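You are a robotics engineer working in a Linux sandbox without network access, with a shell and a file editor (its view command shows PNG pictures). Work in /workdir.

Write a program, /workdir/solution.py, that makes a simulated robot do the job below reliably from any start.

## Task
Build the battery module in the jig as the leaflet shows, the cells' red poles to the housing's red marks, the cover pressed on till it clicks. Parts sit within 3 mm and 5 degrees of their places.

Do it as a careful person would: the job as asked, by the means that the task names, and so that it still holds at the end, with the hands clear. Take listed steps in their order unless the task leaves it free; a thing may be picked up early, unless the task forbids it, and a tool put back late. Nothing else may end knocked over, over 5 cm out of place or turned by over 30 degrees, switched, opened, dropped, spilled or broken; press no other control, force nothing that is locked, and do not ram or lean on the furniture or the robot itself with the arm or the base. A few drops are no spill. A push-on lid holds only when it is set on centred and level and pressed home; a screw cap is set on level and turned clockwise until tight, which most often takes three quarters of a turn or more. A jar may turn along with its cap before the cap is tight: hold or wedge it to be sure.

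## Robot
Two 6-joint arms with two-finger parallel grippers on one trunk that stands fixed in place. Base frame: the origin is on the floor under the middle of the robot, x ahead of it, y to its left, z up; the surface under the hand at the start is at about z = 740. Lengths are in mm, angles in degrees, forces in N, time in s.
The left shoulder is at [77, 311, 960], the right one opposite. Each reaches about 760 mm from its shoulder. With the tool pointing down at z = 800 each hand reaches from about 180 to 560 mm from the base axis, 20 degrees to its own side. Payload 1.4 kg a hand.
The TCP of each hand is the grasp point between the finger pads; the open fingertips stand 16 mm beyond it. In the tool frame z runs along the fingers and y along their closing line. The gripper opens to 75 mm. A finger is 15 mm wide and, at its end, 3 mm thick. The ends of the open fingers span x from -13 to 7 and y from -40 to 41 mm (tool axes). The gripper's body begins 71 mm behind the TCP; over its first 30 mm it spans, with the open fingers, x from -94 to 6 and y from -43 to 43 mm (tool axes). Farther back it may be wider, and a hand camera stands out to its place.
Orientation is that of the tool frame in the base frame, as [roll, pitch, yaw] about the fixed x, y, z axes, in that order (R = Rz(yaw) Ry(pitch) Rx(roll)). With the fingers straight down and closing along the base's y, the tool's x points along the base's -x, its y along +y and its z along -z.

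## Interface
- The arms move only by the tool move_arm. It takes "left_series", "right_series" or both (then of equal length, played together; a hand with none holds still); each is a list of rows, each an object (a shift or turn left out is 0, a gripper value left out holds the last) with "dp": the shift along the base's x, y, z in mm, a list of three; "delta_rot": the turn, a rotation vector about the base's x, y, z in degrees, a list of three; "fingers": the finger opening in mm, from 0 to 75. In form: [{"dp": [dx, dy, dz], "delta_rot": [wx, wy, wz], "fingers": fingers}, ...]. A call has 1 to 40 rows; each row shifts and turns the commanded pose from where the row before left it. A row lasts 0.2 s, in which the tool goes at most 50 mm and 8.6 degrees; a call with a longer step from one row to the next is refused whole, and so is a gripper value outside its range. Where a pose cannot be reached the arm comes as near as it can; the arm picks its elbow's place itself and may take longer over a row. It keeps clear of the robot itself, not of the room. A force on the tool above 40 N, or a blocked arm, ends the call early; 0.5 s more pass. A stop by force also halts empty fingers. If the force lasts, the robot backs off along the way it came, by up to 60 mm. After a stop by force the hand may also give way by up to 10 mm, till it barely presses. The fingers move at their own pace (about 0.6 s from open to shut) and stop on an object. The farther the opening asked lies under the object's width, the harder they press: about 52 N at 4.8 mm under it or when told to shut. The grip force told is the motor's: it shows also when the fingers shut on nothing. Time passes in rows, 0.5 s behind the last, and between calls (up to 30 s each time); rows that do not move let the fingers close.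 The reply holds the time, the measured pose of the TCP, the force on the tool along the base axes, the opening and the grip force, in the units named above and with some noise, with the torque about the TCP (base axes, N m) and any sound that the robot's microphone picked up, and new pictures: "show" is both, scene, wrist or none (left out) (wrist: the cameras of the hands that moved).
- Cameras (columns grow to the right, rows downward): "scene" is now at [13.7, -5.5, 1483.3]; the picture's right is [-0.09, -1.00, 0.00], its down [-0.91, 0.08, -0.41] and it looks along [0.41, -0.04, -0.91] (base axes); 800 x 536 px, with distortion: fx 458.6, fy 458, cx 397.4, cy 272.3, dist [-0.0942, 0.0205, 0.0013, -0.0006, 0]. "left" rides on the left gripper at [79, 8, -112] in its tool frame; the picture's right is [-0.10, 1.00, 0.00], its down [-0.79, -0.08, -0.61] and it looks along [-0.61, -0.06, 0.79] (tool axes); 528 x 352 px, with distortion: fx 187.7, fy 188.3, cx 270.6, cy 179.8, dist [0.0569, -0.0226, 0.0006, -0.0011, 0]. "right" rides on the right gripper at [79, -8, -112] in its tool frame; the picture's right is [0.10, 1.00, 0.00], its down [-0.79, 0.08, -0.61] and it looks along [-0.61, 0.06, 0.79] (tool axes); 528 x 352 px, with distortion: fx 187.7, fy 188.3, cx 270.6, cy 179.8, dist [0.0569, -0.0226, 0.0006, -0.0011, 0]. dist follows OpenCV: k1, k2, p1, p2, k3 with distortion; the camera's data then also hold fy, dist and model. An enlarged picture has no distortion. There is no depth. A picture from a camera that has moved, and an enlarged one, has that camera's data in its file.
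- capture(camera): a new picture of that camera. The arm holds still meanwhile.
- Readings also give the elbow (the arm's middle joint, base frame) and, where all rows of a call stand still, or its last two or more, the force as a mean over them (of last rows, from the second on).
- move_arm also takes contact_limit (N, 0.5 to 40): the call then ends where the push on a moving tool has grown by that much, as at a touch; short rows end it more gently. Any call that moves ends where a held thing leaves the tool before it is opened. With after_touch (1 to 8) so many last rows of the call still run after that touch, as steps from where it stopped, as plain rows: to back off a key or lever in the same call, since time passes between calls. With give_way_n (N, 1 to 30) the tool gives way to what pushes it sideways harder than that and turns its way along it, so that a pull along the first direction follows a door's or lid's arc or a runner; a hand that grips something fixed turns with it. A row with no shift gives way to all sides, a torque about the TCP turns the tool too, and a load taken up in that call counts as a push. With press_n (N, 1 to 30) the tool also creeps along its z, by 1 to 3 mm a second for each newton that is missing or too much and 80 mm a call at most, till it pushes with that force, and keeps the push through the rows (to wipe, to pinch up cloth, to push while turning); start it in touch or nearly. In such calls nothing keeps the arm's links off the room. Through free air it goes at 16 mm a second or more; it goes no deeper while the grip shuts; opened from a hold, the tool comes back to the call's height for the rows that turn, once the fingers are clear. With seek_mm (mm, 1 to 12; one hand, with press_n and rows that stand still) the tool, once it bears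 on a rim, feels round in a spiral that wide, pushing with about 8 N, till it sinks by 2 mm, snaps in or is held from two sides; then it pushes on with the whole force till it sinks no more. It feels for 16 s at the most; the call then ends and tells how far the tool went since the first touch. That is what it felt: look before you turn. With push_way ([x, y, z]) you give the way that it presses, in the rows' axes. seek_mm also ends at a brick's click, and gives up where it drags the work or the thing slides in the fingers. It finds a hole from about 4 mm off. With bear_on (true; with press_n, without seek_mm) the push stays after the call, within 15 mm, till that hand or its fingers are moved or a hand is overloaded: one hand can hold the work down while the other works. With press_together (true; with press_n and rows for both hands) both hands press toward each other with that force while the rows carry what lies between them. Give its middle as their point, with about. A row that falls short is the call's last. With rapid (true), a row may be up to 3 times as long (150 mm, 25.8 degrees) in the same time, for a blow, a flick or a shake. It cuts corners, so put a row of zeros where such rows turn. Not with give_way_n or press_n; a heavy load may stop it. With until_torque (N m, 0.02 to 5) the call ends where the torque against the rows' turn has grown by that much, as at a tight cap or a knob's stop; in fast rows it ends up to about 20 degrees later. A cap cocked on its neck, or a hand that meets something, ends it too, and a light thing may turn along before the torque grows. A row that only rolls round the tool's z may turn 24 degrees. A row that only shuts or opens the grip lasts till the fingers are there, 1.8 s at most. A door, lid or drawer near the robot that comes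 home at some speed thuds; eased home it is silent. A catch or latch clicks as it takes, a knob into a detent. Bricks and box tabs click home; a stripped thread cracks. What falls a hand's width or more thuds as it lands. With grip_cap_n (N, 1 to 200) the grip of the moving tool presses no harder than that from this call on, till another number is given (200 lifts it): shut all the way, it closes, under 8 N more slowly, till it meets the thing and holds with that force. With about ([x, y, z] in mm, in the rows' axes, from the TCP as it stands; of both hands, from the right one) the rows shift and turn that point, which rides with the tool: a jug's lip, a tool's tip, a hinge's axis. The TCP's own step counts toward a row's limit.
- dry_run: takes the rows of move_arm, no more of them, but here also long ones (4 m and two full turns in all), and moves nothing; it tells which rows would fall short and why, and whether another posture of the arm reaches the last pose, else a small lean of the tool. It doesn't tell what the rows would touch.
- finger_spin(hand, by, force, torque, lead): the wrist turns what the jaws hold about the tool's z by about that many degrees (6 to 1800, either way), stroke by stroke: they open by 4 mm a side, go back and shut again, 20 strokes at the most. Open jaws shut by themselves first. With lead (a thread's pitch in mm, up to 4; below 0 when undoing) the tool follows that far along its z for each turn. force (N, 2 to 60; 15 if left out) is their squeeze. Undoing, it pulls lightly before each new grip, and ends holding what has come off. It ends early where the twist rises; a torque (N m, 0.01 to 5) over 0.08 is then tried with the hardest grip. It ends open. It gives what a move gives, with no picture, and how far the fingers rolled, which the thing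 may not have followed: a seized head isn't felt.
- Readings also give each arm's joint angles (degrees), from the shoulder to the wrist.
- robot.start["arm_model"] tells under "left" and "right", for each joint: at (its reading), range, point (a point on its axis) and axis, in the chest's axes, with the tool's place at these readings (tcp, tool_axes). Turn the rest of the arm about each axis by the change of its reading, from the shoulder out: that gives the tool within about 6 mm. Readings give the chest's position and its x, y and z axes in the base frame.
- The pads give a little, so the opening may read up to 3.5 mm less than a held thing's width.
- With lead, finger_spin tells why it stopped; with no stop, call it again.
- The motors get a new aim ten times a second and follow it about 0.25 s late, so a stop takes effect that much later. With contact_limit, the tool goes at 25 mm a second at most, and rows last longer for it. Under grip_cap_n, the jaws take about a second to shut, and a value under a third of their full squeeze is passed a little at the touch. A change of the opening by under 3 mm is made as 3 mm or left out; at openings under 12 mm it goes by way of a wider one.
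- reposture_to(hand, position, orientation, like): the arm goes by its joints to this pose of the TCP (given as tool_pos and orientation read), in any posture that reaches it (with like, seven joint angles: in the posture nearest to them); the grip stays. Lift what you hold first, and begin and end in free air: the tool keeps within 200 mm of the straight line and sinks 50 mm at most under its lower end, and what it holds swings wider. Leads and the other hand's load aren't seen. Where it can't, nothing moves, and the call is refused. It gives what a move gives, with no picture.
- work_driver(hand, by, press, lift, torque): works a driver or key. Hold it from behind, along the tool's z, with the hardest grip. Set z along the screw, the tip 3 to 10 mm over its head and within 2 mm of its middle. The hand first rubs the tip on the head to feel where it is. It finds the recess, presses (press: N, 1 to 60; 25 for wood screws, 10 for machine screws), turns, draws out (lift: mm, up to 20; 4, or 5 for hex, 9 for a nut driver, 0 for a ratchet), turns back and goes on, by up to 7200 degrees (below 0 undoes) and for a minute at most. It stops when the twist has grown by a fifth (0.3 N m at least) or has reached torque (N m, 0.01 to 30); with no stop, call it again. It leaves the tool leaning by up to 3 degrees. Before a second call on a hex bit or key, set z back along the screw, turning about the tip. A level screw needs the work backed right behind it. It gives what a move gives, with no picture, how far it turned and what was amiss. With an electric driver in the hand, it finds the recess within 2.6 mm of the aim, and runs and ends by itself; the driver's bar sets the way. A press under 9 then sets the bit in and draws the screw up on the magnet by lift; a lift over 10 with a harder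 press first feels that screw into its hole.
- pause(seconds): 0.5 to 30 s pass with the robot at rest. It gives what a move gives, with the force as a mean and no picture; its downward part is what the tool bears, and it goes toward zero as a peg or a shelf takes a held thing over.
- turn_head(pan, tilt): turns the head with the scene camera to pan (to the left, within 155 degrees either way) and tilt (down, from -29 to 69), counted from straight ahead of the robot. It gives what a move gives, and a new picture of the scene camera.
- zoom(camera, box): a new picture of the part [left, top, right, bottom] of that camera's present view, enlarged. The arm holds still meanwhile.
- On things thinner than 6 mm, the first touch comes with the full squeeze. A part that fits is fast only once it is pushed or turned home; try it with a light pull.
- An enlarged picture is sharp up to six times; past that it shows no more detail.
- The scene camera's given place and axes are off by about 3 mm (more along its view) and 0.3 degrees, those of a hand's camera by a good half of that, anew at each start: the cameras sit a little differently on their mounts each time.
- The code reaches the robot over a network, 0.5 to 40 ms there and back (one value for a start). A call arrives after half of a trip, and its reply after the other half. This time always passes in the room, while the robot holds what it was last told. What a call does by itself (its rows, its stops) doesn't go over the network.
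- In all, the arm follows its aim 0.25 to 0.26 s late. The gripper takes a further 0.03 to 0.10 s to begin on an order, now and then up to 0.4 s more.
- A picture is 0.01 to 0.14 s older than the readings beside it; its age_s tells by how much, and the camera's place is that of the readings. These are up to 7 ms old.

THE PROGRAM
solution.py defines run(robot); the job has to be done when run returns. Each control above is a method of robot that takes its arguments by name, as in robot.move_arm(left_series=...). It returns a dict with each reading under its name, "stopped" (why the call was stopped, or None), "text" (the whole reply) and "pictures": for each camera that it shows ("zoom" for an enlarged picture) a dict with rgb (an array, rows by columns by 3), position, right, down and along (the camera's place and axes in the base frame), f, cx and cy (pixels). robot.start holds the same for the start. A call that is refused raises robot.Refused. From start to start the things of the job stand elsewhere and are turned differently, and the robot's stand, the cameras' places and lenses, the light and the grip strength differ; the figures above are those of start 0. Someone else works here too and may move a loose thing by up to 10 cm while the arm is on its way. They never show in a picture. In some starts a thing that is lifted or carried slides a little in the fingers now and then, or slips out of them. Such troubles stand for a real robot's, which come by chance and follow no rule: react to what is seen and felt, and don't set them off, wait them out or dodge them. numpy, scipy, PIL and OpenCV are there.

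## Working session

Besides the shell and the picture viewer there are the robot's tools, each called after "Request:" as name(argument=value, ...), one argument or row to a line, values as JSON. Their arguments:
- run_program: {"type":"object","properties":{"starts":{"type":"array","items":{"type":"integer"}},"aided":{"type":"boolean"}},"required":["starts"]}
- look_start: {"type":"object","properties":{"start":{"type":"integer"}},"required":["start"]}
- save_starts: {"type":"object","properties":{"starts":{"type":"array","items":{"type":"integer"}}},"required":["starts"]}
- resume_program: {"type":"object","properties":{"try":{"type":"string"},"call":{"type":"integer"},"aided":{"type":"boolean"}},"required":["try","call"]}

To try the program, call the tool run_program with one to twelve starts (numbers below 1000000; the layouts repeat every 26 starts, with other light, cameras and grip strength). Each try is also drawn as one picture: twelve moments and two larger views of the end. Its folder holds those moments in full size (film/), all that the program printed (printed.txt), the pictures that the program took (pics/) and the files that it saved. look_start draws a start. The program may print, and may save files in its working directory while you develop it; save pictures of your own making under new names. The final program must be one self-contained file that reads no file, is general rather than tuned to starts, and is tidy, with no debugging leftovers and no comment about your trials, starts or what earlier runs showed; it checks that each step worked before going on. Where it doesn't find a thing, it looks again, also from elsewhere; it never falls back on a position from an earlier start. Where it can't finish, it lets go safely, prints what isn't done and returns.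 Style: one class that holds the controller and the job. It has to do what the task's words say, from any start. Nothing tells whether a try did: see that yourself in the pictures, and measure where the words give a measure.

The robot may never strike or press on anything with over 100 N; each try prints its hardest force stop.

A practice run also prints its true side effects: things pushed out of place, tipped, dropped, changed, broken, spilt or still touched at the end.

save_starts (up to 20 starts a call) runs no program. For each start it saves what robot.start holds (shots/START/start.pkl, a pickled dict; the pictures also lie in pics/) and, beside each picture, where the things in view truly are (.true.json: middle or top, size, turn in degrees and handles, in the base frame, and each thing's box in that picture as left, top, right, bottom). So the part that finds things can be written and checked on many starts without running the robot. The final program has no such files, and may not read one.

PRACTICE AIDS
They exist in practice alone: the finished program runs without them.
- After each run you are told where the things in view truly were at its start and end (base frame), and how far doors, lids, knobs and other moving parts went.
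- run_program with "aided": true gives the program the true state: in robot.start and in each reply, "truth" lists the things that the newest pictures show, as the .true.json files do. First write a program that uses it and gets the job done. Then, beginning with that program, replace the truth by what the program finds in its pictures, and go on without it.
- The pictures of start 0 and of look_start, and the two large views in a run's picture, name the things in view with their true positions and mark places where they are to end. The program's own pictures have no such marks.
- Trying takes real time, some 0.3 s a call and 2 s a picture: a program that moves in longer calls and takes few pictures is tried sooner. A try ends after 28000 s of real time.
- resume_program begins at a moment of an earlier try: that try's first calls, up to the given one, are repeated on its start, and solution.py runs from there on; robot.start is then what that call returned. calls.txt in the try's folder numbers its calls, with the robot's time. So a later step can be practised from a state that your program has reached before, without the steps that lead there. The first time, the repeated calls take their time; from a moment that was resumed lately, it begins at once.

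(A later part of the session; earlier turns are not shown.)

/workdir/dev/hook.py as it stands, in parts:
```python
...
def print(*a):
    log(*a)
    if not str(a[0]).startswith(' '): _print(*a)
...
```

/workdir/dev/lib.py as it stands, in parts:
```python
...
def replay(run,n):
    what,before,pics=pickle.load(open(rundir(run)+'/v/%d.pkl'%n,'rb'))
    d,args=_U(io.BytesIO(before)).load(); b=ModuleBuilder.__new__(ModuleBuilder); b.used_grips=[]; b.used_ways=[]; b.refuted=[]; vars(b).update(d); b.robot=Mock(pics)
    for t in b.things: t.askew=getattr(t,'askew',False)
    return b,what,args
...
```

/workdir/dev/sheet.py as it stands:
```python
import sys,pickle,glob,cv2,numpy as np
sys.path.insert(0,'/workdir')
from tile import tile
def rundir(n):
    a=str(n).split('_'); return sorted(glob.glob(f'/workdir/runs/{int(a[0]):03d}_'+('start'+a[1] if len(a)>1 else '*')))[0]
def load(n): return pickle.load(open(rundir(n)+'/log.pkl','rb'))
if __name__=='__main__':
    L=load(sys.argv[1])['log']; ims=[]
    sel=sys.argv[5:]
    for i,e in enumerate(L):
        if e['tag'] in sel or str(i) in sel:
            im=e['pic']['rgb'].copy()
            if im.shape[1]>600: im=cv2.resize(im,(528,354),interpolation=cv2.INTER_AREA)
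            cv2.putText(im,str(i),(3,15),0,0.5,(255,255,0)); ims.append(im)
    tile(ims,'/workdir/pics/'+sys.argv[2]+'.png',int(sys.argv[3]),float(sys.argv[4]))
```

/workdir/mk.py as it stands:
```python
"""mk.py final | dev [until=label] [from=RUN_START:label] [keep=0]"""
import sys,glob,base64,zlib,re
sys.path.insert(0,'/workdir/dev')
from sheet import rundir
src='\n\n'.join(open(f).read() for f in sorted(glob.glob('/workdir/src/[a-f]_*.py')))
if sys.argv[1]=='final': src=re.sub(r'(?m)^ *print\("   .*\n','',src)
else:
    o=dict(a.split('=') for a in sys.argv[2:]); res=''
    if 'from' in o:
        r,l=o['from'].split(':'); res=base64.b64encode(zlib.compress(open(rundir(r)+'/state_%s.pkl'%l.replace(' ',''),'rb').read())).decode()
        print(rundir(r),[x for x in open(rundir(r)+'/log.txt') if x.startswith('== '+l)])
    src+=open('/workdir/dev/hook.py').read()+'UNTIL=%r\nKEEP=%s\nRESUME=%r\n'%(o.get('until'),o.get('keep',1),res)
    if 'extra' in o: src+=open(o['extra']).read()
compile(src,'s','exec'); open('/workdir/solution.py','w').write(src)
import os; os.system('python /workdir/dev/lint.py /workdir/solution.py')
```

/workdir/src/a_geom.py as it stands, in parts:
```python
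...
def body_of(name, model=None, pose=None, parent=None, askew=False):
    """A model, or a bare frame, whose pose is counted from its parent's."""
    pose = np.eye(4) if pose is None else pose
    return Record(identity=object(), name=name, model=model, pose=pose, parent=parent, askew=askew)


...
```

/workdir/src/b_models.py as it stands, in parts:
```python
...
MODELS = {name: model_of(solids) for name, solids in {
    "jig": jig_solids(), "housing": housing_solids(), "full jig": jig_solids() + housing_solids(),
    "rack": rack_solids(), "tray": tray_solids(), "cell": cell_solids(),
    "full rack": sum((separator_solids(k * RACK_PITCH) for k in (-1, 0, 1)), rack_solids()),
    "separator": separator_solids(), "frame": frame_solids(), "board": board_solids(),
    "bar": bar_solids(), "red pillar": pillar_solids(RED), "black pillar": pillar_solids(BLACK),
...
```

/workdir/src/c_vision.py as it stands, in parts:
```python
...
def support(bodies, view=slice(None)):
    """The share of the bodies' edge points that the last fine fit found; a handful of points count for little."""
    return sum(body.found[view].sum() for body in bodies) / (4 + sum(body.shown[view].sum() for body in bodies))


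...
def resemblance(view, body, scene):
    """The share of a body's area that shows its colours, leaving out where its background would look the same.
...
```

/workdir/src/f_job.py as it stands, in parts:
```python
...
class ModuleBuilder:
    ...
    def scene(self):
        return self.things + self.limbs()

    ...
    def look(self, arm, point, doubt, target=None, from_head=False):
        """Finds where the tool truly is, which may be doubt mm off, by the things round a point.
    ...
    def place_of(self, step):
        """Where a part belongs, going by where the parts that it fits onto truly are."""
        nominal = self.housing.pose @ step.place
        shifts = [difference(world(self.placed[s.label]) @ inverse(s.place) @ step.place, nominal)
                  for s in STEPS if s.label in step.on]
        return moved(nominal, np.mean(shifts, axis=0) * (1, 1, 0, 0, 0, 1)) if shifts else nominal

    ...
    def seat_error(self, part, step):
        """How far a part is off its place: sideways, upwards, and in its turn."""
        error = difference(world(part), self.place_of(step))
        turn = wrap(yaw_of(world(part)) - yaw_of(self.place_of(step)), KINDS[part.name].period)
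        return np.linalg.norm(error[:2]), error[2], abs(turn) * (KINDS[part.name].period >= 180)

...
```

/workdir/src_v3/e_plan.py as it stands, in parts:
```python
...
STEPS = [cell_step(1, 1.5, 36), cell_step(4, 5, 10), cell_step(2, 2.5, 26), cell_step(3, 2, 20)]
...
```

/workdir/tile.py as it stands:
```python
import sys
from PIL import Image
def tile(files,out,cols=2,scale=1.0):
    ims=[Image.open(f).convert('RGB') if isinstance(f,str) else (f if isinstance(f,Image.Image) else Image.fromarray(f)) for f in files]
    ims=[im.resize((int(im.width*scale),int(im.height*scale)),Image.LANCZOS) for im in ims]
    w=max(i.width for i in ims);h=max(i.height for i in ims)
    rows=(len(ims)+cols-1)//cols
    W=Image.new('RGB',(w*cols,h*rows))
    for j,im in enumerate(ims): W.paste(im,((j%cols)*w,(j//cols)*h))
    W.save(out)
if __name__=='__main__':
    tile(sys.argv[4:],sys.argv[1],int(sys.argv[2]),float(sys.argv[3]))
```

Request:
run_program(
  starts=[107,108,109,110,111,112,113,114,115,116,117,118],
)

```text
start 107: the program ran to its end; ended at 1252 s after 1603 calls; force stops 0; side effects: none; picture: runs/052_start107/film.png
truly, at the start (base frame, mm): prismatic cell middle [398.0, 251.0, 783.0], turned -103.0 degrees; prismatic cell middle [515.0, 261.0, 783.0], turned -90.0 degrees; prismatic cell middle [470.0, 163.0, 783.0], turned -91.0 degrees; prismatic cell middle [524.0, 98.0, 783.0], turned -112.0 degrees; cell separator middle [620.0, 231.0, 777.0], turned -90.0 degrees; cell separator middle [620.0, 184.0, 777.0], turned -90.0 degrees; cell separator middle [620.0, 139.0, 777.0], turned -90.0 degrees; pole frame middle [640.0, -271.0, 746.0], turned -74.0 degrees; sense board middle [529.0, -245.0, 762.0], turned -90.0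 degrees; bus bar middle [485.0, -223.0, 757.0], turned -95.0 degrees; bus bar middle [491.0, -297.0, 757.0], turned -80.0 degrees; bus bar middle [490.0, -358.0, 757.0], turned -99.0 degrees; red terminal pillar middle [529.0, -330.0, 764.0], turned -90.0 degrees; black terminal pillar middle [529.0, -380.0, 764.0], turned -90.0 degrees; vented cover middle [655.0, -429.0, 777.0], turned -72.0 degrees
truly, at the end (base frame, mm): prismatic cell middle [516.0, -37.0, 795.0], turned 91.0 degrees; prismatic cell middle [516.0, -91.0, 795.0], turned 90.0 degrees; prismatic cell middle [516.0, -10.0, 795.0], turned -90.0 degrees; pole frame middle [516.0, -50.0, 830.0], turned 90.0 degrees; sense board middle [516.0, -51.0, 834.0], turned -90.0 degrees; bus bar middle [533.0, -23.0, 836.0], turned -89.0 degrees; bus bar middle [533.0, -77.0, 836.0], turned -89.0 degrees; bus bar middle [499.0, -51.0, 836.0], turned -90.0 degrees; red terminal pillar middle [499.0, -10.0, 844.0], turned 5.0 degrees; black terminal pillar middle [499.0, -91.0, 844.0], turned 10.0 degrees; vented cover middle [515.0, -50.0, 829.0], turned -90.0 degrees
The module is built and its cover has clicked.

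start 108: the program ran to its end; ended at 1171 s after 1544 calls; force stops 0; side effects: none; picture: runs/052_start108/film.png
truly, at the start (base frame, mm): prismatic cell middle [383.0, 286.0, 783.0], turned -89.0 degrees; prismatic cell middle [483.0, 205.0, 783.0], turned -85.0 degrees; prismatic cell middle [374.0, 133.0, 783.0], turned -104.0 degrees; prismatic cell middle [504.0, 135.0, 783.0], turned -95.0 degrees; cell separator middle [620.0, 231.0, 777.0], turned -90.0 degrees; cell separator middle [620.0, 184.0, 777.0], turned -90.0 degrees; cell separator middle [620.0, 139.0, 777.0], turned -90.0 degrees; pole frame middle [665.0, -217.0, 746.0], turned -57.0 degrees; sense board middle [529.0, -245.0, 762.0], turned -90.0 degrees; bus bar middle [496.0, -221.0, 757.0], turned -84.0 degrees; bus bar middle [490.0, -296.0, 757.0], turned -93.0 degrees; bus bar middle [494.0, -359.0, 757.0], turned -101.0 degrees; red terminal pillar middle [529.0, -330.0, 764.0], turned -90.0 degrees; black terminal pillar middle [529.0, -380.0, 764.0], turned -90.0 degrees; vented cover middle [667.0, -377.0, 777.0], turned -78.0 degrees; four-cell housing middle [515.0, -50.0, 799.0], turned -90.0 degrees
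truly, at the end (base frame, mm): prismatic cell middle [516.0, -64.0, 795.0], turned -90.0 degrees; prismatic cell middle [516.0, -37.0, 795.0], turned 90.0 degrees; prismatic cell middle [516.0, -10.0, 795.0], turned -90.0 degrees; prismatic cell middle [516.0, -91.0, 795.0], turned 90.0 degrees; cell separator middle [516.0, -78.0, 793.0], turned -91.0 degrees; cell separator middle [516.0, -51.0, 793.0], turned -90.0 degrees; cell separator middle [515.0, -24.0, 793.0], turned -90.0 degrees; pole frame middle [516.0, -50.0, 830.0], turned 90.0 degrees; sense board middle [516.0, -50.0, 834.0], turned -90.0 degrees; bus bar middle [534.0, -23.0, 836.0], turned -90.0 degrees; bus bar middle [534.0, -78.0, 836.0], turned -90.0 degrees; bus bar middle [499.0, -50.0, 836.0], turned -90.0 degrees; red terminal pillar middle [499.0, -10.0, 844.0], turned 10.0 degrees; black terminal pillar middle [499.0, -91.0, 844.0], turned 14.0 degrees; vented cover middle [515.0, -50.0, 829.0], turned -90.0 degrees
frame: a frame is no longer where it was seen
The module is built and its cover has clicked.

start 109: the program ran to its end; ended at 1203 s after 1591 calls; force stops 0; side effects: none; picture: runs/052_start109/film.png
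truly, at the start (base frame, mm): prismatic cell middle [412.0, 165.0, 783.0], turned -80.0 degrees; prismatic cell middle [456.0, 215.0, 783.0], turned -107.0 degrees; prismatic cell middle [515.0, 156.0, 783.0], turned -59.0 degrees; prismatic cell middle [413.0, 44.0, 783.0], turned -49.0 degrees; cell separator middle [620.0, 231.0, 777.0], turned -90.0 degrees; cell separator middle [620.0, 184.0, 777.0], turned -90.0 degrees; cell separator middle [620.0, 139.0, 777.0], turned -90.0 degrees; pole frame middle [617.0, -220.0, 746.0], turned -99.0 degrees; sense board middle [529.0, -245.0, 762.0], turned -90.0 degrees; bus bar middle [489.0, -222.0, 757.0], turned -92.0 degrees; bus bar middle [487.0, -281.0, 757.0], turned -92.0 degrees; bus bar middle [492.0, -364.0, 757.0], turned -89.0 degrees; red terminal pillar middle [529.0, -330.0, 764.0], turned -90.0 degrees; black terminal pillar middle [529.0, -380.0, 764.0], turned -90.0 degrees; vented cover middle [647.0, -380.0, 777.0], turned -100.0 degrees
truly, at the end (base frame, mm): prismatic cell middle [516.0, -90.0, 795.0], turned 90.0 degrees; prismatic cell middle [516.0, -63.0, 795.0], turned -90.0 degrees; prismatic cell middle [516.0, -37.0, 795.0], turned 90.0 degrees; prismatic cell middle [515.0, -9.0, 795.0], turned -90.0 degrees; pole frame middle [516.0, -51.0, 830.0], turned -90.0 degrees; sense board middle [516.0, -50.0, 834.0], turned -90.0 degrees; bus bar middle [533.0, -23.0, 836.0], turned -90.0 degrees; bus bar middle [533.0, -77.0, 836.0], turned -90.0 degrees; bus bar middle [499.0, -50.0, 836.0], turned -90.0 degrees; red terminal pillar middle [498.0, -9.0, 844.0], turned 9.0 degrees; black terminal pillar middle [499.0, -90.0, 844.0], turned 10.0 degrees; vented cover middle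 [515.0, -50.0, 829.0], turned -90.0 degrees
The module is built and its cover has clicked.

start 110: the program ran to its end; ended at 1358 s after 1717 calls; force stops 0; side effects: none; picture: runs/052_start110/film.png
truly, at the start (base frame, mm): prismatic cell middle [509.0, 327.0, 783.0], turned -64.0 degrees; prismatic cell middle [429.0, 252.0, 783.0], turned -129.0 degrees; prismatic cell middle [403.0, 97.0, 783.0], turned -66.0 degrees; prismatic cell middle [496.0, 102.0, 783.0], turned -101.0 degrees; cell separator middle [620.0, 231.0, 777.0], turned -90.0 degrees; cell separator middle [620.0, 184.0, 777.0], turned -90.0 degrees; cell separator middle [620.0, 139.0, 777.0], turned -90.0 degrees; pole frame middle [626.0, -255.0, 746.0], turned -100.0 degrees; sense board middle [512.0, -257.0, 755.0], turned -87.0 degrees; bus bar middle [476.0, -217.0, 757.0], turned -91.0 degrees; bus bar middle [480.0, -300.0, 757.0], turned -96.0 degrees; bus bar middle [486.0, -369.0, 757.0], turned -89.0 degrees; red terminal pillar middle [529.0, -330.0, 764.0], turned -90.0 degrees; black terminal pillar middle [529.0, -380.0, 764.0], turned -90.0 degrees; vented cover middle [733.0, -333.0, 777.0], turned -100.0 degrees; four-cell housing middle [515.0, -50.0, 799.0], turned -90.0 degrees
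truly, at the end (base frame, mm): prismatic cell middle [516.0, -37.0, 795.0], turned 90.0 degrees; prismatic cell middle [516.0, -63.0, 795.0], turned -90.0 degrees; prismatic cell middle [516.0, -10.0, 795.0], turned -90.0 degrees; prismatic cell middle [516.0, -91.0, 795.0], turned 90.0 degrees; cell separator middle [515.0, -77.0, 793.0], turned -90.0 degrees; cell separator middle [516.0, -50.0, 793.0], turned -89.0 degrees; cell separator middle [515.0, -23.0, 793.0], turned -90.0 degrees; pole frame middle [516.0, -51.0, 830.0], turned -90.0 degrees; sense board middle [516.0, -50.0, 834.0], turned -90.0 degrees; bus bar middle [533.0, -23.0, 836.0], turned -91.0 degrees; bus bar middle [533.0, -77.0, 836.0], turned -90.0 degrees; bus bar middle [499.0, -50.0, 836.0], turned -90.0 degrees; red terminal pillar middle [499.0, -9.0, 844.0], turned 10.0 degrees; black terminal pillar middle [499.0, -90.0, 844.0], turned 9.0 degrees; vented cover middle [515.0, -50.0, 829.0], turned -90.0 degrees
cell 2: the cell slipped out of the fingers
cell 3: no cell is in sight
cell 3: the cell slipped out of the fingers
The module is built and its cover has clicked.

start 111: the program ran to its end; ended at 1192 s after 1535 calls; force stops 0; side effects: none; picture: runs/052_start111/film.png
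truly, at the start (base frame, mm): prismatic cell middle [396.0, 190.0, 783.0], turned -94.0 degrees; prismatic cell middle [483.0, 215.0, 783.0], turned -84.0 degrees; prismatic cell middle [381.0, 41.0, 783.0], turned -74.0 degrees; prismatic cell middle [504.0, 117.0, 783.0], turned -83.0 degrees; cell separator middle [620.0, 231.0, 777.0], turned -90.0 degrees; cell separator middle [620.0, 184.0, 777.0], turned -90.0 degrees; cell separator middle [620.0, 139.0, 777.0], turned -90.0 degrees; pole frame middle [637.0, -232.0, 746.0], turned -118.0 degrees; sense board middle [529.0, -245.0, 762.0], turned -90.0 degrees; bus bar middle [497.0, -221.0, 757.0], turned -87.0 degrees; bus bar middle [477.0, -304.0, 757.0], turned -89.0 degrees; bus bar middle [491.0, -367.0, 757.0], turned -89.0 degrees; red terminal pillar middle [529.0, -330.0, 764.0], turned -90.0 degrees; black terminal pillar middle [529.0, -380.0, 764.0], turned -90.0 degrees; vented cover middle [643.0, -373.0, 777.0], turned -99.0 degrees
truly, at the end (base frame, mm): prismatic cell middle [515.0, -37.0, 795.0], turned 90.0 degrees; prismatic cell middle [515.0, -64.0, 795.0], turned -90.0 degrees; prismatic cell middle [516.0, -10.0, 795.0], turned -90.0 degrees; prismatic cell middle [516.0, -91.0, 795.0], turned 90.0 degrees; pole frame middle [516.0, -51.0, 830.0], turned -90.0 degrees; sense board middle [516.0, -51.0, 834.0], turned -91.0 degrees; bus bar middle [532.0, -23.0, 836.0], turned -92.0 degrees; bus bar middle [532.0, -78.0, 836.0], turned -89.0 degrees; bus bar middle [499.0, -50.0, 836.0], turned -89.0 degrees; red terminal pillar middle [499.0, -10.0, 844.0], turned 10.0 degrees; black terminal pillar middle [499.0, -91.0, 844.0], turned 12.0 degrees; vented cover middle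 [515.0, -50.0, 829.0], turned -90.0 degrees
The module is built and its cover has clicked.

start 112: the program ran to its end; ended at 1137 s after 1525 calls; force stops 0; side effects: none; picture: runs/052_start112/film.png
truly, at the start (base frame, mm): prismatic cell middle [389.0, 209.0, 783.0], turned -94.0 degrees; prismatic cell middle [393.0, 149.0, 783.0], turned -75.0 degrees; prismatic cell middle [489.0, 158.0, 783.0], turned -77.0 degrees; prismatic cell middle [384.0, 47.0, 783.0], turned -110.0 degrees; cell separator middle [620.0, 231.0, 777.0], turned -90.0 degrees; cell separator middle [620.0, 184.0, 777.0], turned -90.0 degrees; cell separator middle [620.0, 139.0, 777.0], turned -90.0 degrees; pole frame middle [625.0, -203.0, 746.0], turned -81.0 degrees; sense board middle [529.0, -245.0, 762.0], turned -90.0 degrees; bus bar middle [487.0, -238.0, 757.0], turned -81.0 degrees; bus bar middle [479.0, -295.0, 757.0], turned -90.0 degrees; bus bar middle [487.0, -356.0, 757.0], turned -88.0 degrees; red terminal pillar middle [529.0, -330.0, 764.0], turned -90.0 degrees; black terminal pillar middle [529.0, -380.0, 764.0], turned -90.0 degrees; vented cover middle [701.0, -391.0, 777.0], turned -107.0 degrees
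truly, at the end (base frame, mm): prismatic cell middle [516.0, -63.0, 795.0], turned -90.0 degrees; prismatic cell middle [516.0, -90.0, 795.0], turned 90.0 degrees; prismatic cell middle [516.0, -37.0, 795.0], turned 90.0 degrees; prismatic cell middle [516.0, -10.0, 795.0], turned -90.0 degrees; pole frame middle [516.0, -51.0, 830.0], turned 90.0 degrees; sense board middle [516.0, -50.0, 834.0], turned -90.0 degrees; bus bar middle [534.0, -23.0, 836.0], turned -90.0 degrees; bus bar middle [533.0, -77.0, 836.0], turned -89.0 degrees; bus bar middle [499.0, -50.0, 836.0], turned -89.0 degrees; red terminal pillar middle [499.0, -10.0, 844.0], turned 7.0 degrees; black terminal pillar middle [499.0, -91.0, 844.0], turned 11.0 degrees; vented cover middle [515.0, -50.0, 829.0], turned -90.0 degrees
The module is built and its cover has clicked.

start 113: the program ran to its end; ended at 1170 s after 1563 calls; force stops 0; side effects: none; picture: runs/052_start113/film.png
truly, at the start (base frame, mm): prismatic cell middle [475.0, 308.0, 783.0], turned -49.0 degrees; prismatic cell middle [520.0, 244.0, 783.0], turned -70.0 degrees; prismatic cell middle [446.0, 193.0, 783.0], turned -85.0 degrees; prismatic cell middle [425.0, 99.0, 783.0], turned -112.0 degrees; cell separator middle [620.0, 231.0, 777.0], turned -90.0 degrees; cell separator middle [620.0, 184.0, 777.0], turned -90.0 degrees; cell separator middle [620.0, 139.0, 777.0], turned -90.0 degrees; pole frame middle [623.0, -193.0, 746.0], turned -53.0 degrees; sense board middle [529.0, -245.0, 762.0], turned -90.0 degrees; bus bar middle [484.0, -219.0, 757.0], turned -87.0 degrees; bus bar middle [487.0, -306.0, 757.0], turned -78.0 degrees; bus bar middle [479.0, -367.0, 757.0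], turned -90.0 degrees; red terminal pillar middle [529.0, -330.0, 764.0], turned -90.0 degrees; black terminal pillar middle [529.0, -380.0, 764.0], turned -90.0 degrees; vented cover middle [630.0, -391.0, 777.0], turned -89.0 degrees
truly, at the end (base frame, mm): prismatic cell middle [516.0, -64.0, 795.0], turned -90.0 degrees; prismatic cell middle [516.0, -91.0, 795.0], turned 90.0 degrees; prismatic cell middle [516.0, -10.0, 795.0], turned -90.0 degrees; pole frame middle [516.0, -51.0, 830.0], turned 90.0 degrees; sense board middle [516.0, -51.0, 834.0], turned -90.0 degrees; bus bar middle [533.0, -23.0, 836.0], turned -88.0 degrees; bus bar middle [533.0, -78.0, 836.0], turned -90.0 degrees; bus bar middle [499.0, -50.0, 836.0], turned -90.0 degrees; red terminal pillar middle [499.0, -10.0, 844.0], turned 9.0 degrees; black terminal pillar middle [499.0, -90.0, 844.0], turned 14.0 degrees; vented cover middle [515.0, -50.0, 829.0], turned -90.0 degrees
The module is built and its cover has clicked.

start 114: the program ran to its end; ended at 1178 s after 1561 calls; force stops 0; side effects: none; picture: runs/052_start114/film.png
truly, at the start (base frame, mm): prismatic cell middle [408.0, 160.0, 783.0], turned -100.0 degrees; prismatic cell middle [394.0, 234.0, 783.0], turned -107.0 degrees; prismatic cell middle [484.0, 162.0, 783.0], turned -88.0 degrees; prismatic cell middle [535.0, 95.0, 783.0], turned -87.0 degrees; cell separator middle [620.0, 231.0, 777.0], turned -90.0 degrees; cell separator middle [620.0, 184.0, 777.0], turned -90.0 degrees; cell separator middle [620.0, 139.0, 777.0], turned -90.0 degrees; pole frame middle [612.0, -292.0, 746.0], turned -90.0 degrees; sense board middle [529.0, -245.0, 762.0], turned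 -90.0 degrees; bus bar middle [479.0, -223.0, 757.0], turned -90.0 degrees; bus bar middle [485.0, -281.0, 757.0], turned -85.0 degrees; bus bar middle [483.0, -370.0, 757.0], turned -92.0 degrees; red terminal pillar middle [529.0, -330.0, 764.0], turned -90.0 degrees; black terminal pillar middle [529.0, -380.0, 764.0], turned -90.0 degrees; vented cover middle [769.0, -327.0, 777.0], turned -92.0 degrees
truly, at the end (base frame, mm): prismatic cell middle [516.0, -9.0, 795.0], turned -90.0 degrees; prismatic cell middle [516.0, -63.0, 795.0], turned -90.0 degrees; prismatic cell middle [516.0, -37.0, 795.0], turned 90.0 degrees; prismatic cell middle [516.0, -91.0, 795.0], turned 90.0 degrees; pole frame middle [516.0, -51.0, 830.0], turned -90.0 degrees; sense board middle [516.0, -50.0, 834.0], turned -90.0 degrees; bus bar middle [533.0, -24.0, 836.0], turned -90.0 degrees; bus bar middle [534.0, -78.0, 836.0], turned -90.0 degrees; bus bar middle [499.0, -49.0, 836.0], turned -90.0 degrees; red terminal pillar middle [500.0, -10.0, 844.0], turned 4.0 degrees; black terminal pillar middle [500.0, -91.0, 844.0], turned 14.0 degrees; vented cover middle [515.0, -50.0, 829.0], turned -90.0 degrees
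The module is built and its cover has clicked.

start 115: the program ran to its end; ended at 855 s after 1167 calls; force stops 0; side effects: none; picture: runs/052_start115/film.png
truly, at the start (base frame, mm): prismatic cell middle [403.0, 246.0, 783.0], turned -121.0 degrees; prismatic cell middle [511.0, 243.0, 783.0], turned -77.0 degrees; prismatic cell middle [502.0, 155.0, 783.0], turned -108.0 degrees; prismatic cell middle [474.0, 96.0, 783.0], turned -110.0 degrees; cell separator middle [620.0, 231.0, 777.0], turned -90.0 degrees; cell separator middle [620.0, 184.0, 777.0], turned -90.0 degrees; cell separator middle [620.0, 139.0, 777.0], turned -90.0 degrees; pole frame middle [607.0, -234.0, 746.0], turned -89.0 degrees; sense board middle [529.0, -245.0, 762.0], turned -90.0 degrees; bus bar middle [487.0, -234.0, 757.0], turned -87.0 degrees; bus bar middle [486.0, -296.0, 757.0], turned -89.0 degrees; bus bar middle [489.0, -361.0, 757.0], turned -79.0 degrees; red terminal pillar middle [529.0, -330.0, 764.0], turned -90.0 degrees; black terminal pillar middle [529.0, -380.0, 764.0], turned -90.0 degrees; vented cover middle [623.0, -418.0, 777.0], turned -102.0 degrees
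truly, at the end (base frame, mm): prismatic cell middle [516.0, -35.0, 795.0], turned 90.0 degrees; prismatic cell middle [516.0, -64.0, 795.0], turned -90.0 degrees; prismatic cell middle [516.0, -90.0, 795.0], turned 90.0 degrees; prismatic cell middle [516.0, -9.0, 795.0], turned -90.0 degrees; cell separator middle [515.0, -51.0, 813.0], turned -90.0 degrees; cell separator middle [516.0, -48.0, 793.0], turned -90.0 degrees; cell separator middle [515.0, -22.0, 793.0], turned -90.0 degrees; pole frame middle [607.0, -234.0, 746.0], turned -89.0 degrees; sense board middle [529.0, -245.0, 762.0], turned -90.0 degrees; bus bar middle [487.0, -234.0, 757.0], turned -87.0 degrees; bus bar middle [486.0, -296.0, 757.0], turned -89.0 degrees; bus bar middle [489.0, -361.0, 757.0], turned -79.0 degrees; red terminal pillar middle [529.0, -330.0, 764.0], turned -90.0 degrees; black terminal pillar middle [529.0, -380.0, 764.0], turned -90.0 degrees; vented cover middle [623.0, -418.0, 777.0], turned -102.0 degrees
separator 2: the separator isn't seen to sit in its place
separator 3: the separator is out of reach
separator 3: no separator is in sight
separator 3: no separator is in sight
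separator 3: no separator is in sight
separator 3: no separator is in sight
separator 3: no separator is in sight
Not done: separator 3, frame, board, bar 1, bar 3, bar 2, red pillar, black pillar, cover

start 116: the program ran to its end; ended at 1182 s after 1521 calls; force stops 0; side effects: none; picture: runs/052_start116/film.png
truly, at the start (base frame, mm): prismatic cell middle [514.0, 306.0, 783.0], turned -124.0 degrees; prismatic cell middle [418.0, 182.0, 783.0], turned -115.0 degrees; prismatic cell middle [529.0, 207.0, 783.0], turned -63.0 degrees; prismatic cell middle [533.0, 78.0, 783.0], turned -70.0 degrees; cell separator middle [620.0, 231.0, 777.0], turned -90.0 degrees; cell separator middle [620.0, 184.0, 777.0], turned -90.0 degrees; cell separator middle [620.0, 139.0, 777.0], turned -90.0 degrees; pole frame middle [616.0, -198.0, 746.0], turned -71.0 degrees; sense board middle [529.0, -245.0, 762.0], turned -90.0 degrees; bus bar middle [482.0, -228.0, 757.0], turned -97.0 degrees; bus bar middle [486.0, -292.0, 757.0], turned -74.0 degrees; bus bar middle [482.0, -369.0, 757.0], turned -82.0 degrees; red terminal pillar middle [529.0, -330.0, 764.0], turned -90.0 degrees; black terminal pillar middle [529.0, -380.0, 764.0], turned -90.0 degrees; vented cover middle [675.0, -410.0, 777.0], turned -64.0 degrees
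truly, at the end (base frame, mm): prismatic cell middle [516.0, -91.0, 795.0], turned 90.0 degrees; prismatic cell middle [516.0, -37.0, 795.0], turned 90.0 degrees; prismatic cell middle [516.0, -10.0, 795.0], turned -90.0 degrees; pole frame middle [516.0, -51.0, 830.0], turned -90.0 degrees; sense board middle [516.0, -51.0, 834.0], turned -90.0 degrees; bus bar middle [533.0, -23.0, 836.0], turned -89.0 degrees; bus bar middle [533.0, -78.0, 836.0], turned -89.0 degrees; bus bar middle [500.0, -51.0, 836.0], turned -90.0 degrees; red terminal pillar middle [500.0, -10.0, 844.0], turned 10.0 degrees; black terminal pillar middle [500.0, -91.0, 844.0], turned 10.0 degrees; vented cover middle [515.0, -50.0, 829.0], turned -90.0 degrees
The module is built and its cover has clicked.

start 117: the program ran to its end; ended at 1265 s after 1596 calls; force stops 0; side effects: none; picture: runs/052_start117/film.png
truly, at the start (base frame, mm): prismatic cell middle [399.0, 227.0, 783.0], turned -71.0 degrees; prismatic cell middle [515.0, 257.0, 783.0], turned -101.0 degrees; prismatic cell middle [522.0, 184.0, 783.0], turned -109.0 degrees; prismatic cell middle [423.0, 99.0, 783.0], turned -78.0 degrees; cell separator middle [620.0, 231.0, 777.0], turned -90.0 degrees; cell separator middle [620.0, 184.0, 777.0], turned -90.0 degrees; cell separator middle [620.0, 139.0, 777.0], turned -90.0 degrees; pole frame middle [608.0, -248.0, 746.0], turned -91.0 degrees; sense board middle [529.0, -245.0, 762.0], turned -90.0 degrees; bus bar middle [480.0, -223.0, 757.0], turned -92.0 degrees; bus bar middle [493.0, -302.0, 757.0], turned -98.0 degrees; bus bar middle [479.0, -367.0, 757.0], turned -90.0 degrees; red terminal pillar middle [529.0, -330.0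, 764.0], turned -90.0 degrees; black terminal pillar middle [529.0, -380.0, 764.0], turned -90.0 degrees; vented cover middle [626.0, -404.0, 777.0], turned -81.0 degrees
truly, at the end (base frame, mm): prismatic cell middle [516.0, -91.0, 795.0], turned 89.0 degrees; prismatic cell middle [516.0, -63.0, 795.0], turned -90.0 degrees; prismatic cell middle [516.0, -37.0, 795.0], turned 90.0 degrees; prismatic cell middle [516.0, -10.0, 795.0], turned -90.0 degrees; pole frame middle [516.0, -51.0, 830.0], turned 90.0 degrees; sense board middle [516.0, -50.0, 834.0], turned -90.0 degrees; bus bar middle [533.0, -23.0, 836.0], turned -89.0 degrees; bus bar middle [533.0, -77.0, 836.0], turned -90.0 degrees; red terminal pillar middle [499.0, -10.0, 844.0], turned 11.0 degrees; black terminal pillar middle [499.0, -90.0, 844.0], turned 10.0 degrees; vented cover middle [515.0, -50.0, 829.0], turned -90.0 degrees
frame: the frame is no longer where it was seen
The module is built and its cover has clicked.

start 118: the program ran to its end; ended at 1108 s after 1434 calls; force stops 0; side effects: none; picture: runs/052_start118/film.png
truly, at the start (base frame, mm): prismatic cell middle [496.0, 274.0, 783.0], turned -116.0 degrees; prismatic cell middle [434.0, 214.0, 783.0], turned -69.0 degrees; prismatic cell middle [426.0, 148.0, 783.0], turned -108.0 degrees; prismatic cell middle [397.0, -6.0, 783.0], turned -110.0 degrees; cell separator middle [620.0, 231.0, 777.0], turned -90.0 degrees; cell separator middle [620.0, 184.0, 777.0], turned -90.0 degrees; cell separator middle [620.0, 139.0, 777.0], turned -90.0 degrees; pole frame middle [632.0, -203.0, 746.0], turned -81.0 degrees; sense board middle [529.0, -245.0, 762.0], turned -90.0 degrees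; bus bar middle [479.0, -236.0, 757.0], turned -96.0 degrees; bus bar middle [486.0, -309.0, 757.0], turned -68.0 degrees; bus bar middle [479.0, -367.0, 757.0], turned -90.0 degrees; red terminal pillar middle [529.0, -330.0, 764.0], turned -90.0 degrees; black terminal pillar middle [529.0, -380.0, 764.0], turned -90.0 degrees; vented cover middle [617.0, -403.0, 777.0], turned -91.0 degrees
truly, at the end (base frame, mm): prismatic cell middle [516.0, -37.0, 795.0], turned 90.0 degrees; prismatic cell middle [516.0, -90.0, 795.0], turned 90.0 degrees; prismatic cell middle [516.0, -10.0, 795.0], turned -90.0 degrees; pole frame middle [516.0, -51.0, 830.0], turned -90.0 degrees; sense board middle [516.0, -50.0, 834.0], turned -90.0 degrees; bus bar middle [534.0, -24.0, 836.0], turned -90.0 degrees; bus bar middle [533.0, -77.0, 836.0], turned -90.0 degrees; bus bar middle [500.0, -50.0, 836.0], turned -90.0 degrees; red terminal pillar middle [500.0, -10.0, 844.0], turned 8.0 degrees; black terminal pillar middle [499.0, -90.0, 844.0], turned 10.0 degrees; vented cover middle [515.0, -50.0, 829.0], turned -90.0 degrees
The module is built and its cover has clicked.
```

```bash
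cd /workdir; ls runs/052_start115; awk '{print $1,$2,$3,$4,$5}' runs/052_start115/calls.txt | sed -n '700,703p'; python - <<'E'
L=[l.split() for l in open('/workdir/runs/052_start115/calls.txt')]
print(L[700])
run=0
for i,l in enumerate(L):
    z='zoom' in ' '.join(l)
    if z: run+=1
    else:
        if run>5: print(L[i-run][0],run,end='; ')
        run=0
E
```

```text
calls.txt
film
film.png
pics
printed.txt
solution.py
700 526.8 s move_arm 
701 526.8 s zoom 
702 526.8 s zoom 
703 528.1 s move_arm 
['701', '526.8', 's', 'zoom']
4 47; 753 12; 970 12; 983 12; 997 11; 1009 12; 1022 12; 1036 13; 1050 12; 1063 12; 1077 13; 1091 12; 1104 12; 1118 11; 1130 12; 1143 12; 1157 10; 
```

```bash
cd /workdir; sed -n '735,770p' runs/052_start115/calls.txt | awk '{printf "%s:%s ",$1,substr($4,1,1)}'; python - <<'E'
import cv2,numpy as np,json,glob
P='/workdir/runs/052_start115/pics/'
ns=[n for n in range(737,750) if glob.glob(P+'%d_zoom.png'%n)][-4:]; print(ns)
ims=[]
for n in ns:
    im=cv2.imread(P+'%d_zoom.png'%n); im=(255*(im/255)**.8).astype(np.uint8)
    im=im[:,130:670] if im.shape[0]>533 and json.load(open(P+'%d_zoom.json'%n))['position'][2]>1300 else im[::-1,::-1]
    ims.append(cv2.resize(im,(int(im.shape[1]*400/im.shape[0]),400),interpolation=cv2.INTER_AREA))
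cv2.imwrite('/tmp/a.png',np.vstack([np.hstack(ims[:2]),np.hstack(ims[2:])]))
E
```

```text
735:z 736:m 737:z 738:z 739:m 740:z 741:z 742:m 743:m 744:m 745:m 746:z 747:z 748:m 749:m 750:m 751:m 752:m 753:z 754:z 755:z 756:z 757:z 758:z 759:z 760:z 761:z 762:z 763:z 764:z 765:d 766:m 767:z 768:z 769:m 770:z [744, 746, 747, 749]
```

View /tmp/a.png

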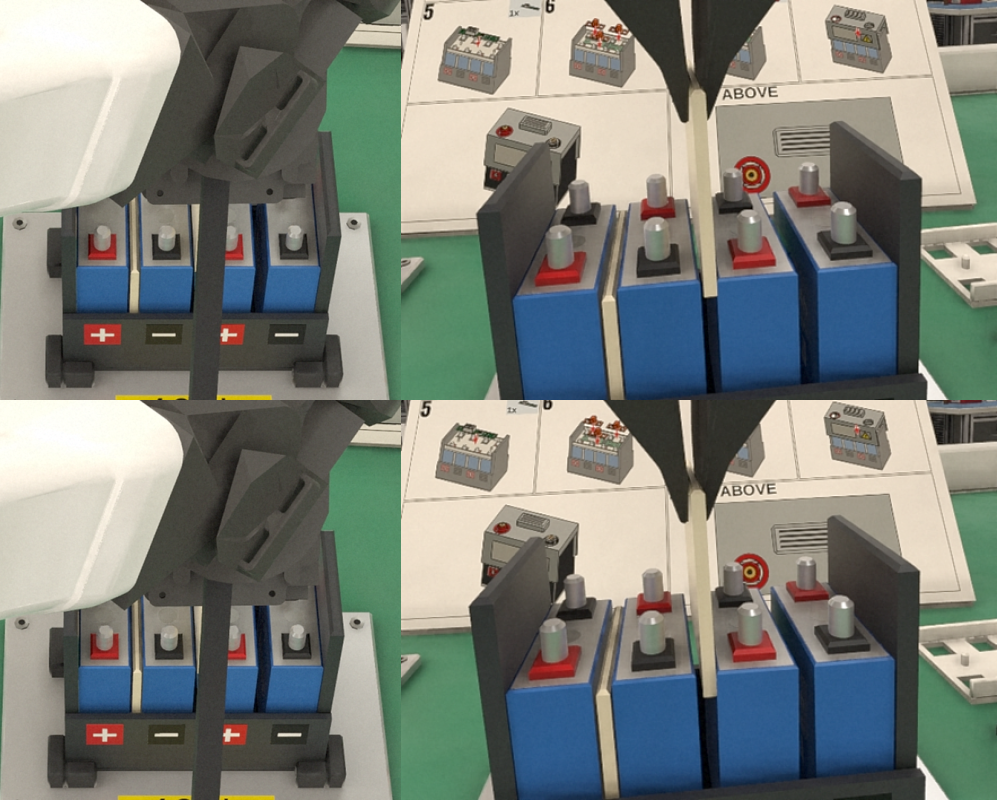

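```bash
cd /workdir && python - <<'E'
import cv2,numpy as np,json,glob
P='/workdir/runs/052_start115/pics/'
ns=[n for n in range(749,900) if glob.glob(P+'%d_zoom.png'%n)]
h={n:json.load(open(P+'%d_zoom.json'%n))['position'][2]>1300 for n in ns}
k=[i for i in range(len(ns)-4) if all(h[n] and n==ns[i]+j for j,n in enumerate(ns[i:i+4]))][0]
print(ns[k-4:k+13])
ims=[]
for n in ns[k-4:k]:
    im=cv2.imread(P+'%d_zoom.png'%n); im=(255*(im/255)**.8).astype(np.uint8)
    im=im[:,130:670] if h[n] else im[::-1,::-1]
    ims.append(cv2.resize(im,(int(im.shape[1]*400/im.shape[0]),400),interpolation=cv2.INTER_AREA))
cv2.imwrite('/tmp/a.png',np.vstack([np.hstack(ims[:2]),np.hstack(ims[2:])]))
E
python mk.py dev until=frame
```

```text
[782, 783, 789, 790, 796, 797, 798, 799, 800, 801, 802, 803, 804, 805, 806, 807, 810]
```

View /tmp/a.png

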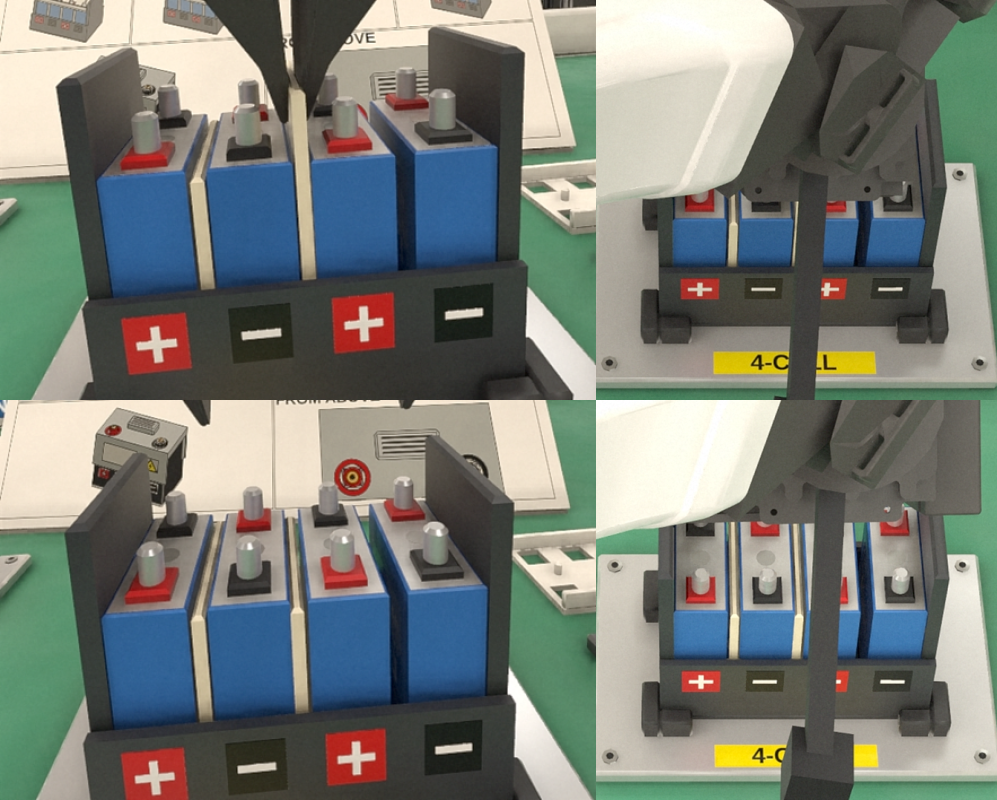

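```bash
cd /workdir/dev && cat > t59.py <<'E'
import re,glob,collections,pickle
D=collections.defaultdict(list); S=[]
for f in sorted(glob.glob('/workdir/runs/03[69]_*/log.txt')+glob.glob('/workdir/runs/040_*/log.txt')):
    for l in open(f):
        if l.startswith('=='): lab=l.split(' call')[0][3:]
        if re.match(r' +#\d+ d',l): look=l
        if l.startswith('   placed'):
            m=re.findall(r':([\d.]+)/(\d+) \|',look); D[re.sub(r' \d','',lab)].append((float(m[0][0]),int(m[0][1])))
            if lab.startswith('sep'): S.append((f.split('/')[3],int(look.split()[0][1:]),lab))
for k,v in D.items(): print(k,len(v),sorted(v)[:9],'min shown',min(x[1] for x in v))
pickle.dump(S,open('seps.pkl','wb'))
E
python t59.py
```

```text
separator 39 [(0.46, 24), (0.46, 24), (0.48, 25), (0.56, 21), (0.57, 17), (0.62, 36), (0.63, 26), (0.64, 24), (0.64, 41)] min shown 15
cell 48 [(0.65, 130), (0.69, 136), (0.71, 38), (0.71, 65), (0.71, 131), (0.71, 132), (0.73, 48), (0.74, 42), (0.74, 43)] min shown 35
frame 12 [(0.75, 209), (0.75, 211), (0.76, 217), (0.77, 218), (0.78, 197), (0.78, 209), (0.79, 216), (0.8, 186), (0.8, 231)] min shown 186
board 12 [(0.94, 213), (0.95, 210), (0.95, 224), (0.96, 223), (0.96, 224), (0.96, 224), (0.96, 227), (0.96, 231), (0.97, 223)] min shown 210
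bar 36 [(0.43, 45), (0.45, 45), (0.5, 52), (0.5, 54), (0.51, 49), (0.56, 55), (0.62, 33), (0.63, 34), (0.63, 42)] min shown 30
red pillar 12 [(0.66, 49), (0.69, 48), (0.7, 40), (0.71, 38), (0.71, 41), (0.74, 34), (0.74, 42), (0.76, 47), (0.77, 40)] min shown 34
black pillar 12 [(0.76, 37), (0.79, 44), (0.8, 45), (0.8, 56), (0.82, 30), (0.83, 48), (0.83, 54), (0.84, 41), (0.84, 52)] min shown 30
cover 12 [(0.91, 442), (0.91, 447), (0.94, 229), (0.94, 366), (0.94, 632), (0.95, 625), (0.95, 671), (0.95, 674), (0.95, 686)] min shown 229
```

```bash
cd /workdir/dev && cat > t60.py <<'E'
from lib import *
import re,collections
from multiprocessing import Pool
S=[]
for f in sorted(glob.glob('/workdir/runs/040_*/log.txt')):
    for l in open(f):
        if l.startswith('=='): lab=l.split(' call')[0][3:]
        if re.match(r' +#\d+ d',l): look=l
        if l.startswith('   placed') and lab[:3] in('sep','bar','red','bla'): S.append(('40_'+f.split('/')[3].split('start')[1],int(look.split()[0][1:]),lab))
def one(a):
    run,n,lab=a; b,what,(arm,point,doubt,part,fh)=replay(run,n); k=[s.label for s in STEPS].index(lab); step=STEPS[k]
    b.look(arm,point,doubt,part,fh); views=[s.view for s in LAST[0]]; sc=[t for t in b.scene() if t is not part]
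    out=[support([part]),*[resemblance(v,part,sc) for v in views],*b.seat_error(part,step)]
    nx=STEPS[k+1]; g=body_of(nx.name,MODELS[nx.name],b.place_of(nx))
    return part.name,out,nx.name,[resemblance(v,g,b.scene()) for v in views]
with Pool(os.cpu_count()) as p: R=p.map(one,S)
for name in ('separator','bar','red pillar','black pillar'):
    A=np.array([r[1] for r in R if r[0]==name]); N=np.array([r[3] for r in R if r[2]==name])
    print(name,'\n low',np.sort(A[:,:3],0)[:4].T.round(2).tolist(),'\n high err',np.sort(A[:,3:],0)[-4:].T.round(1).tolist(),'\n empty',np.sort(N,0)[-3:].T.round(2).tolist())
E
OMP_NUM_THREADS=1 python t60.py; nproc
```

```text
separator 
 low [[0.48, 0.48, 0.5, 0.59], [0.53, 0.57, 0.58, 0.58], [0.0, 0.0, 0.0, 0.0]] 
 high err [[1.8, 1.9, 2.0, 2.1], [-0.1, -0.1, 0.0, 0.0], [2.1, 2.4, 2.5, 2.5]] 
 empty [[0.05, 0.05, 0.06], [0.0, 0.0, 0.0]]
bar 
 low [[0.42, 0.43, 0.49, 0.49], [0.57, 0.58, 0.59, 0.59], [0.43, 0.51, 0.55, 0.55]] 
 high err [[0.9, 0.9, 1.0, 1.1], [0.2, 0.2, 0.2, 0.3], [1.0, 1.1, 1.4, 1.6]] 
 empty [[0.01, 0.01, 0.02], [0.01, 0.01, 0.01]]
red pillar 
 low [[0.69, 0.7, 0.72, 0.72], [0.69, 0.74, 0.77, 0.78], [0.0, 0.0, 0.0, 0.0]] 
 high err [[1.1, 1.2, 1.2, 1.2], [0.1, 0.1, 0.2, 0.5], [0.0, 0.0, 0.0, 0.0]] 
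 empty [[0.0, 0.0, 0.01], [0.03, 0.03, 0.05]]
black pillar 
 low [[0.75, 0.78, 0.8, 0.8], [0.67, 0.68, 0.69, 0.71], [0.0, 0.5, 0.6, 0.69]] 
 high err [[0.6, 0.6, 0.7, 0.7], [-0.1, -0.1, -0.0, 0.0], [0.0, 0.0, 0.0, 0.0]] 
 empty [[0.01, 0.01, 0.02], [0.05, 0.06, 0.11]]
2
```

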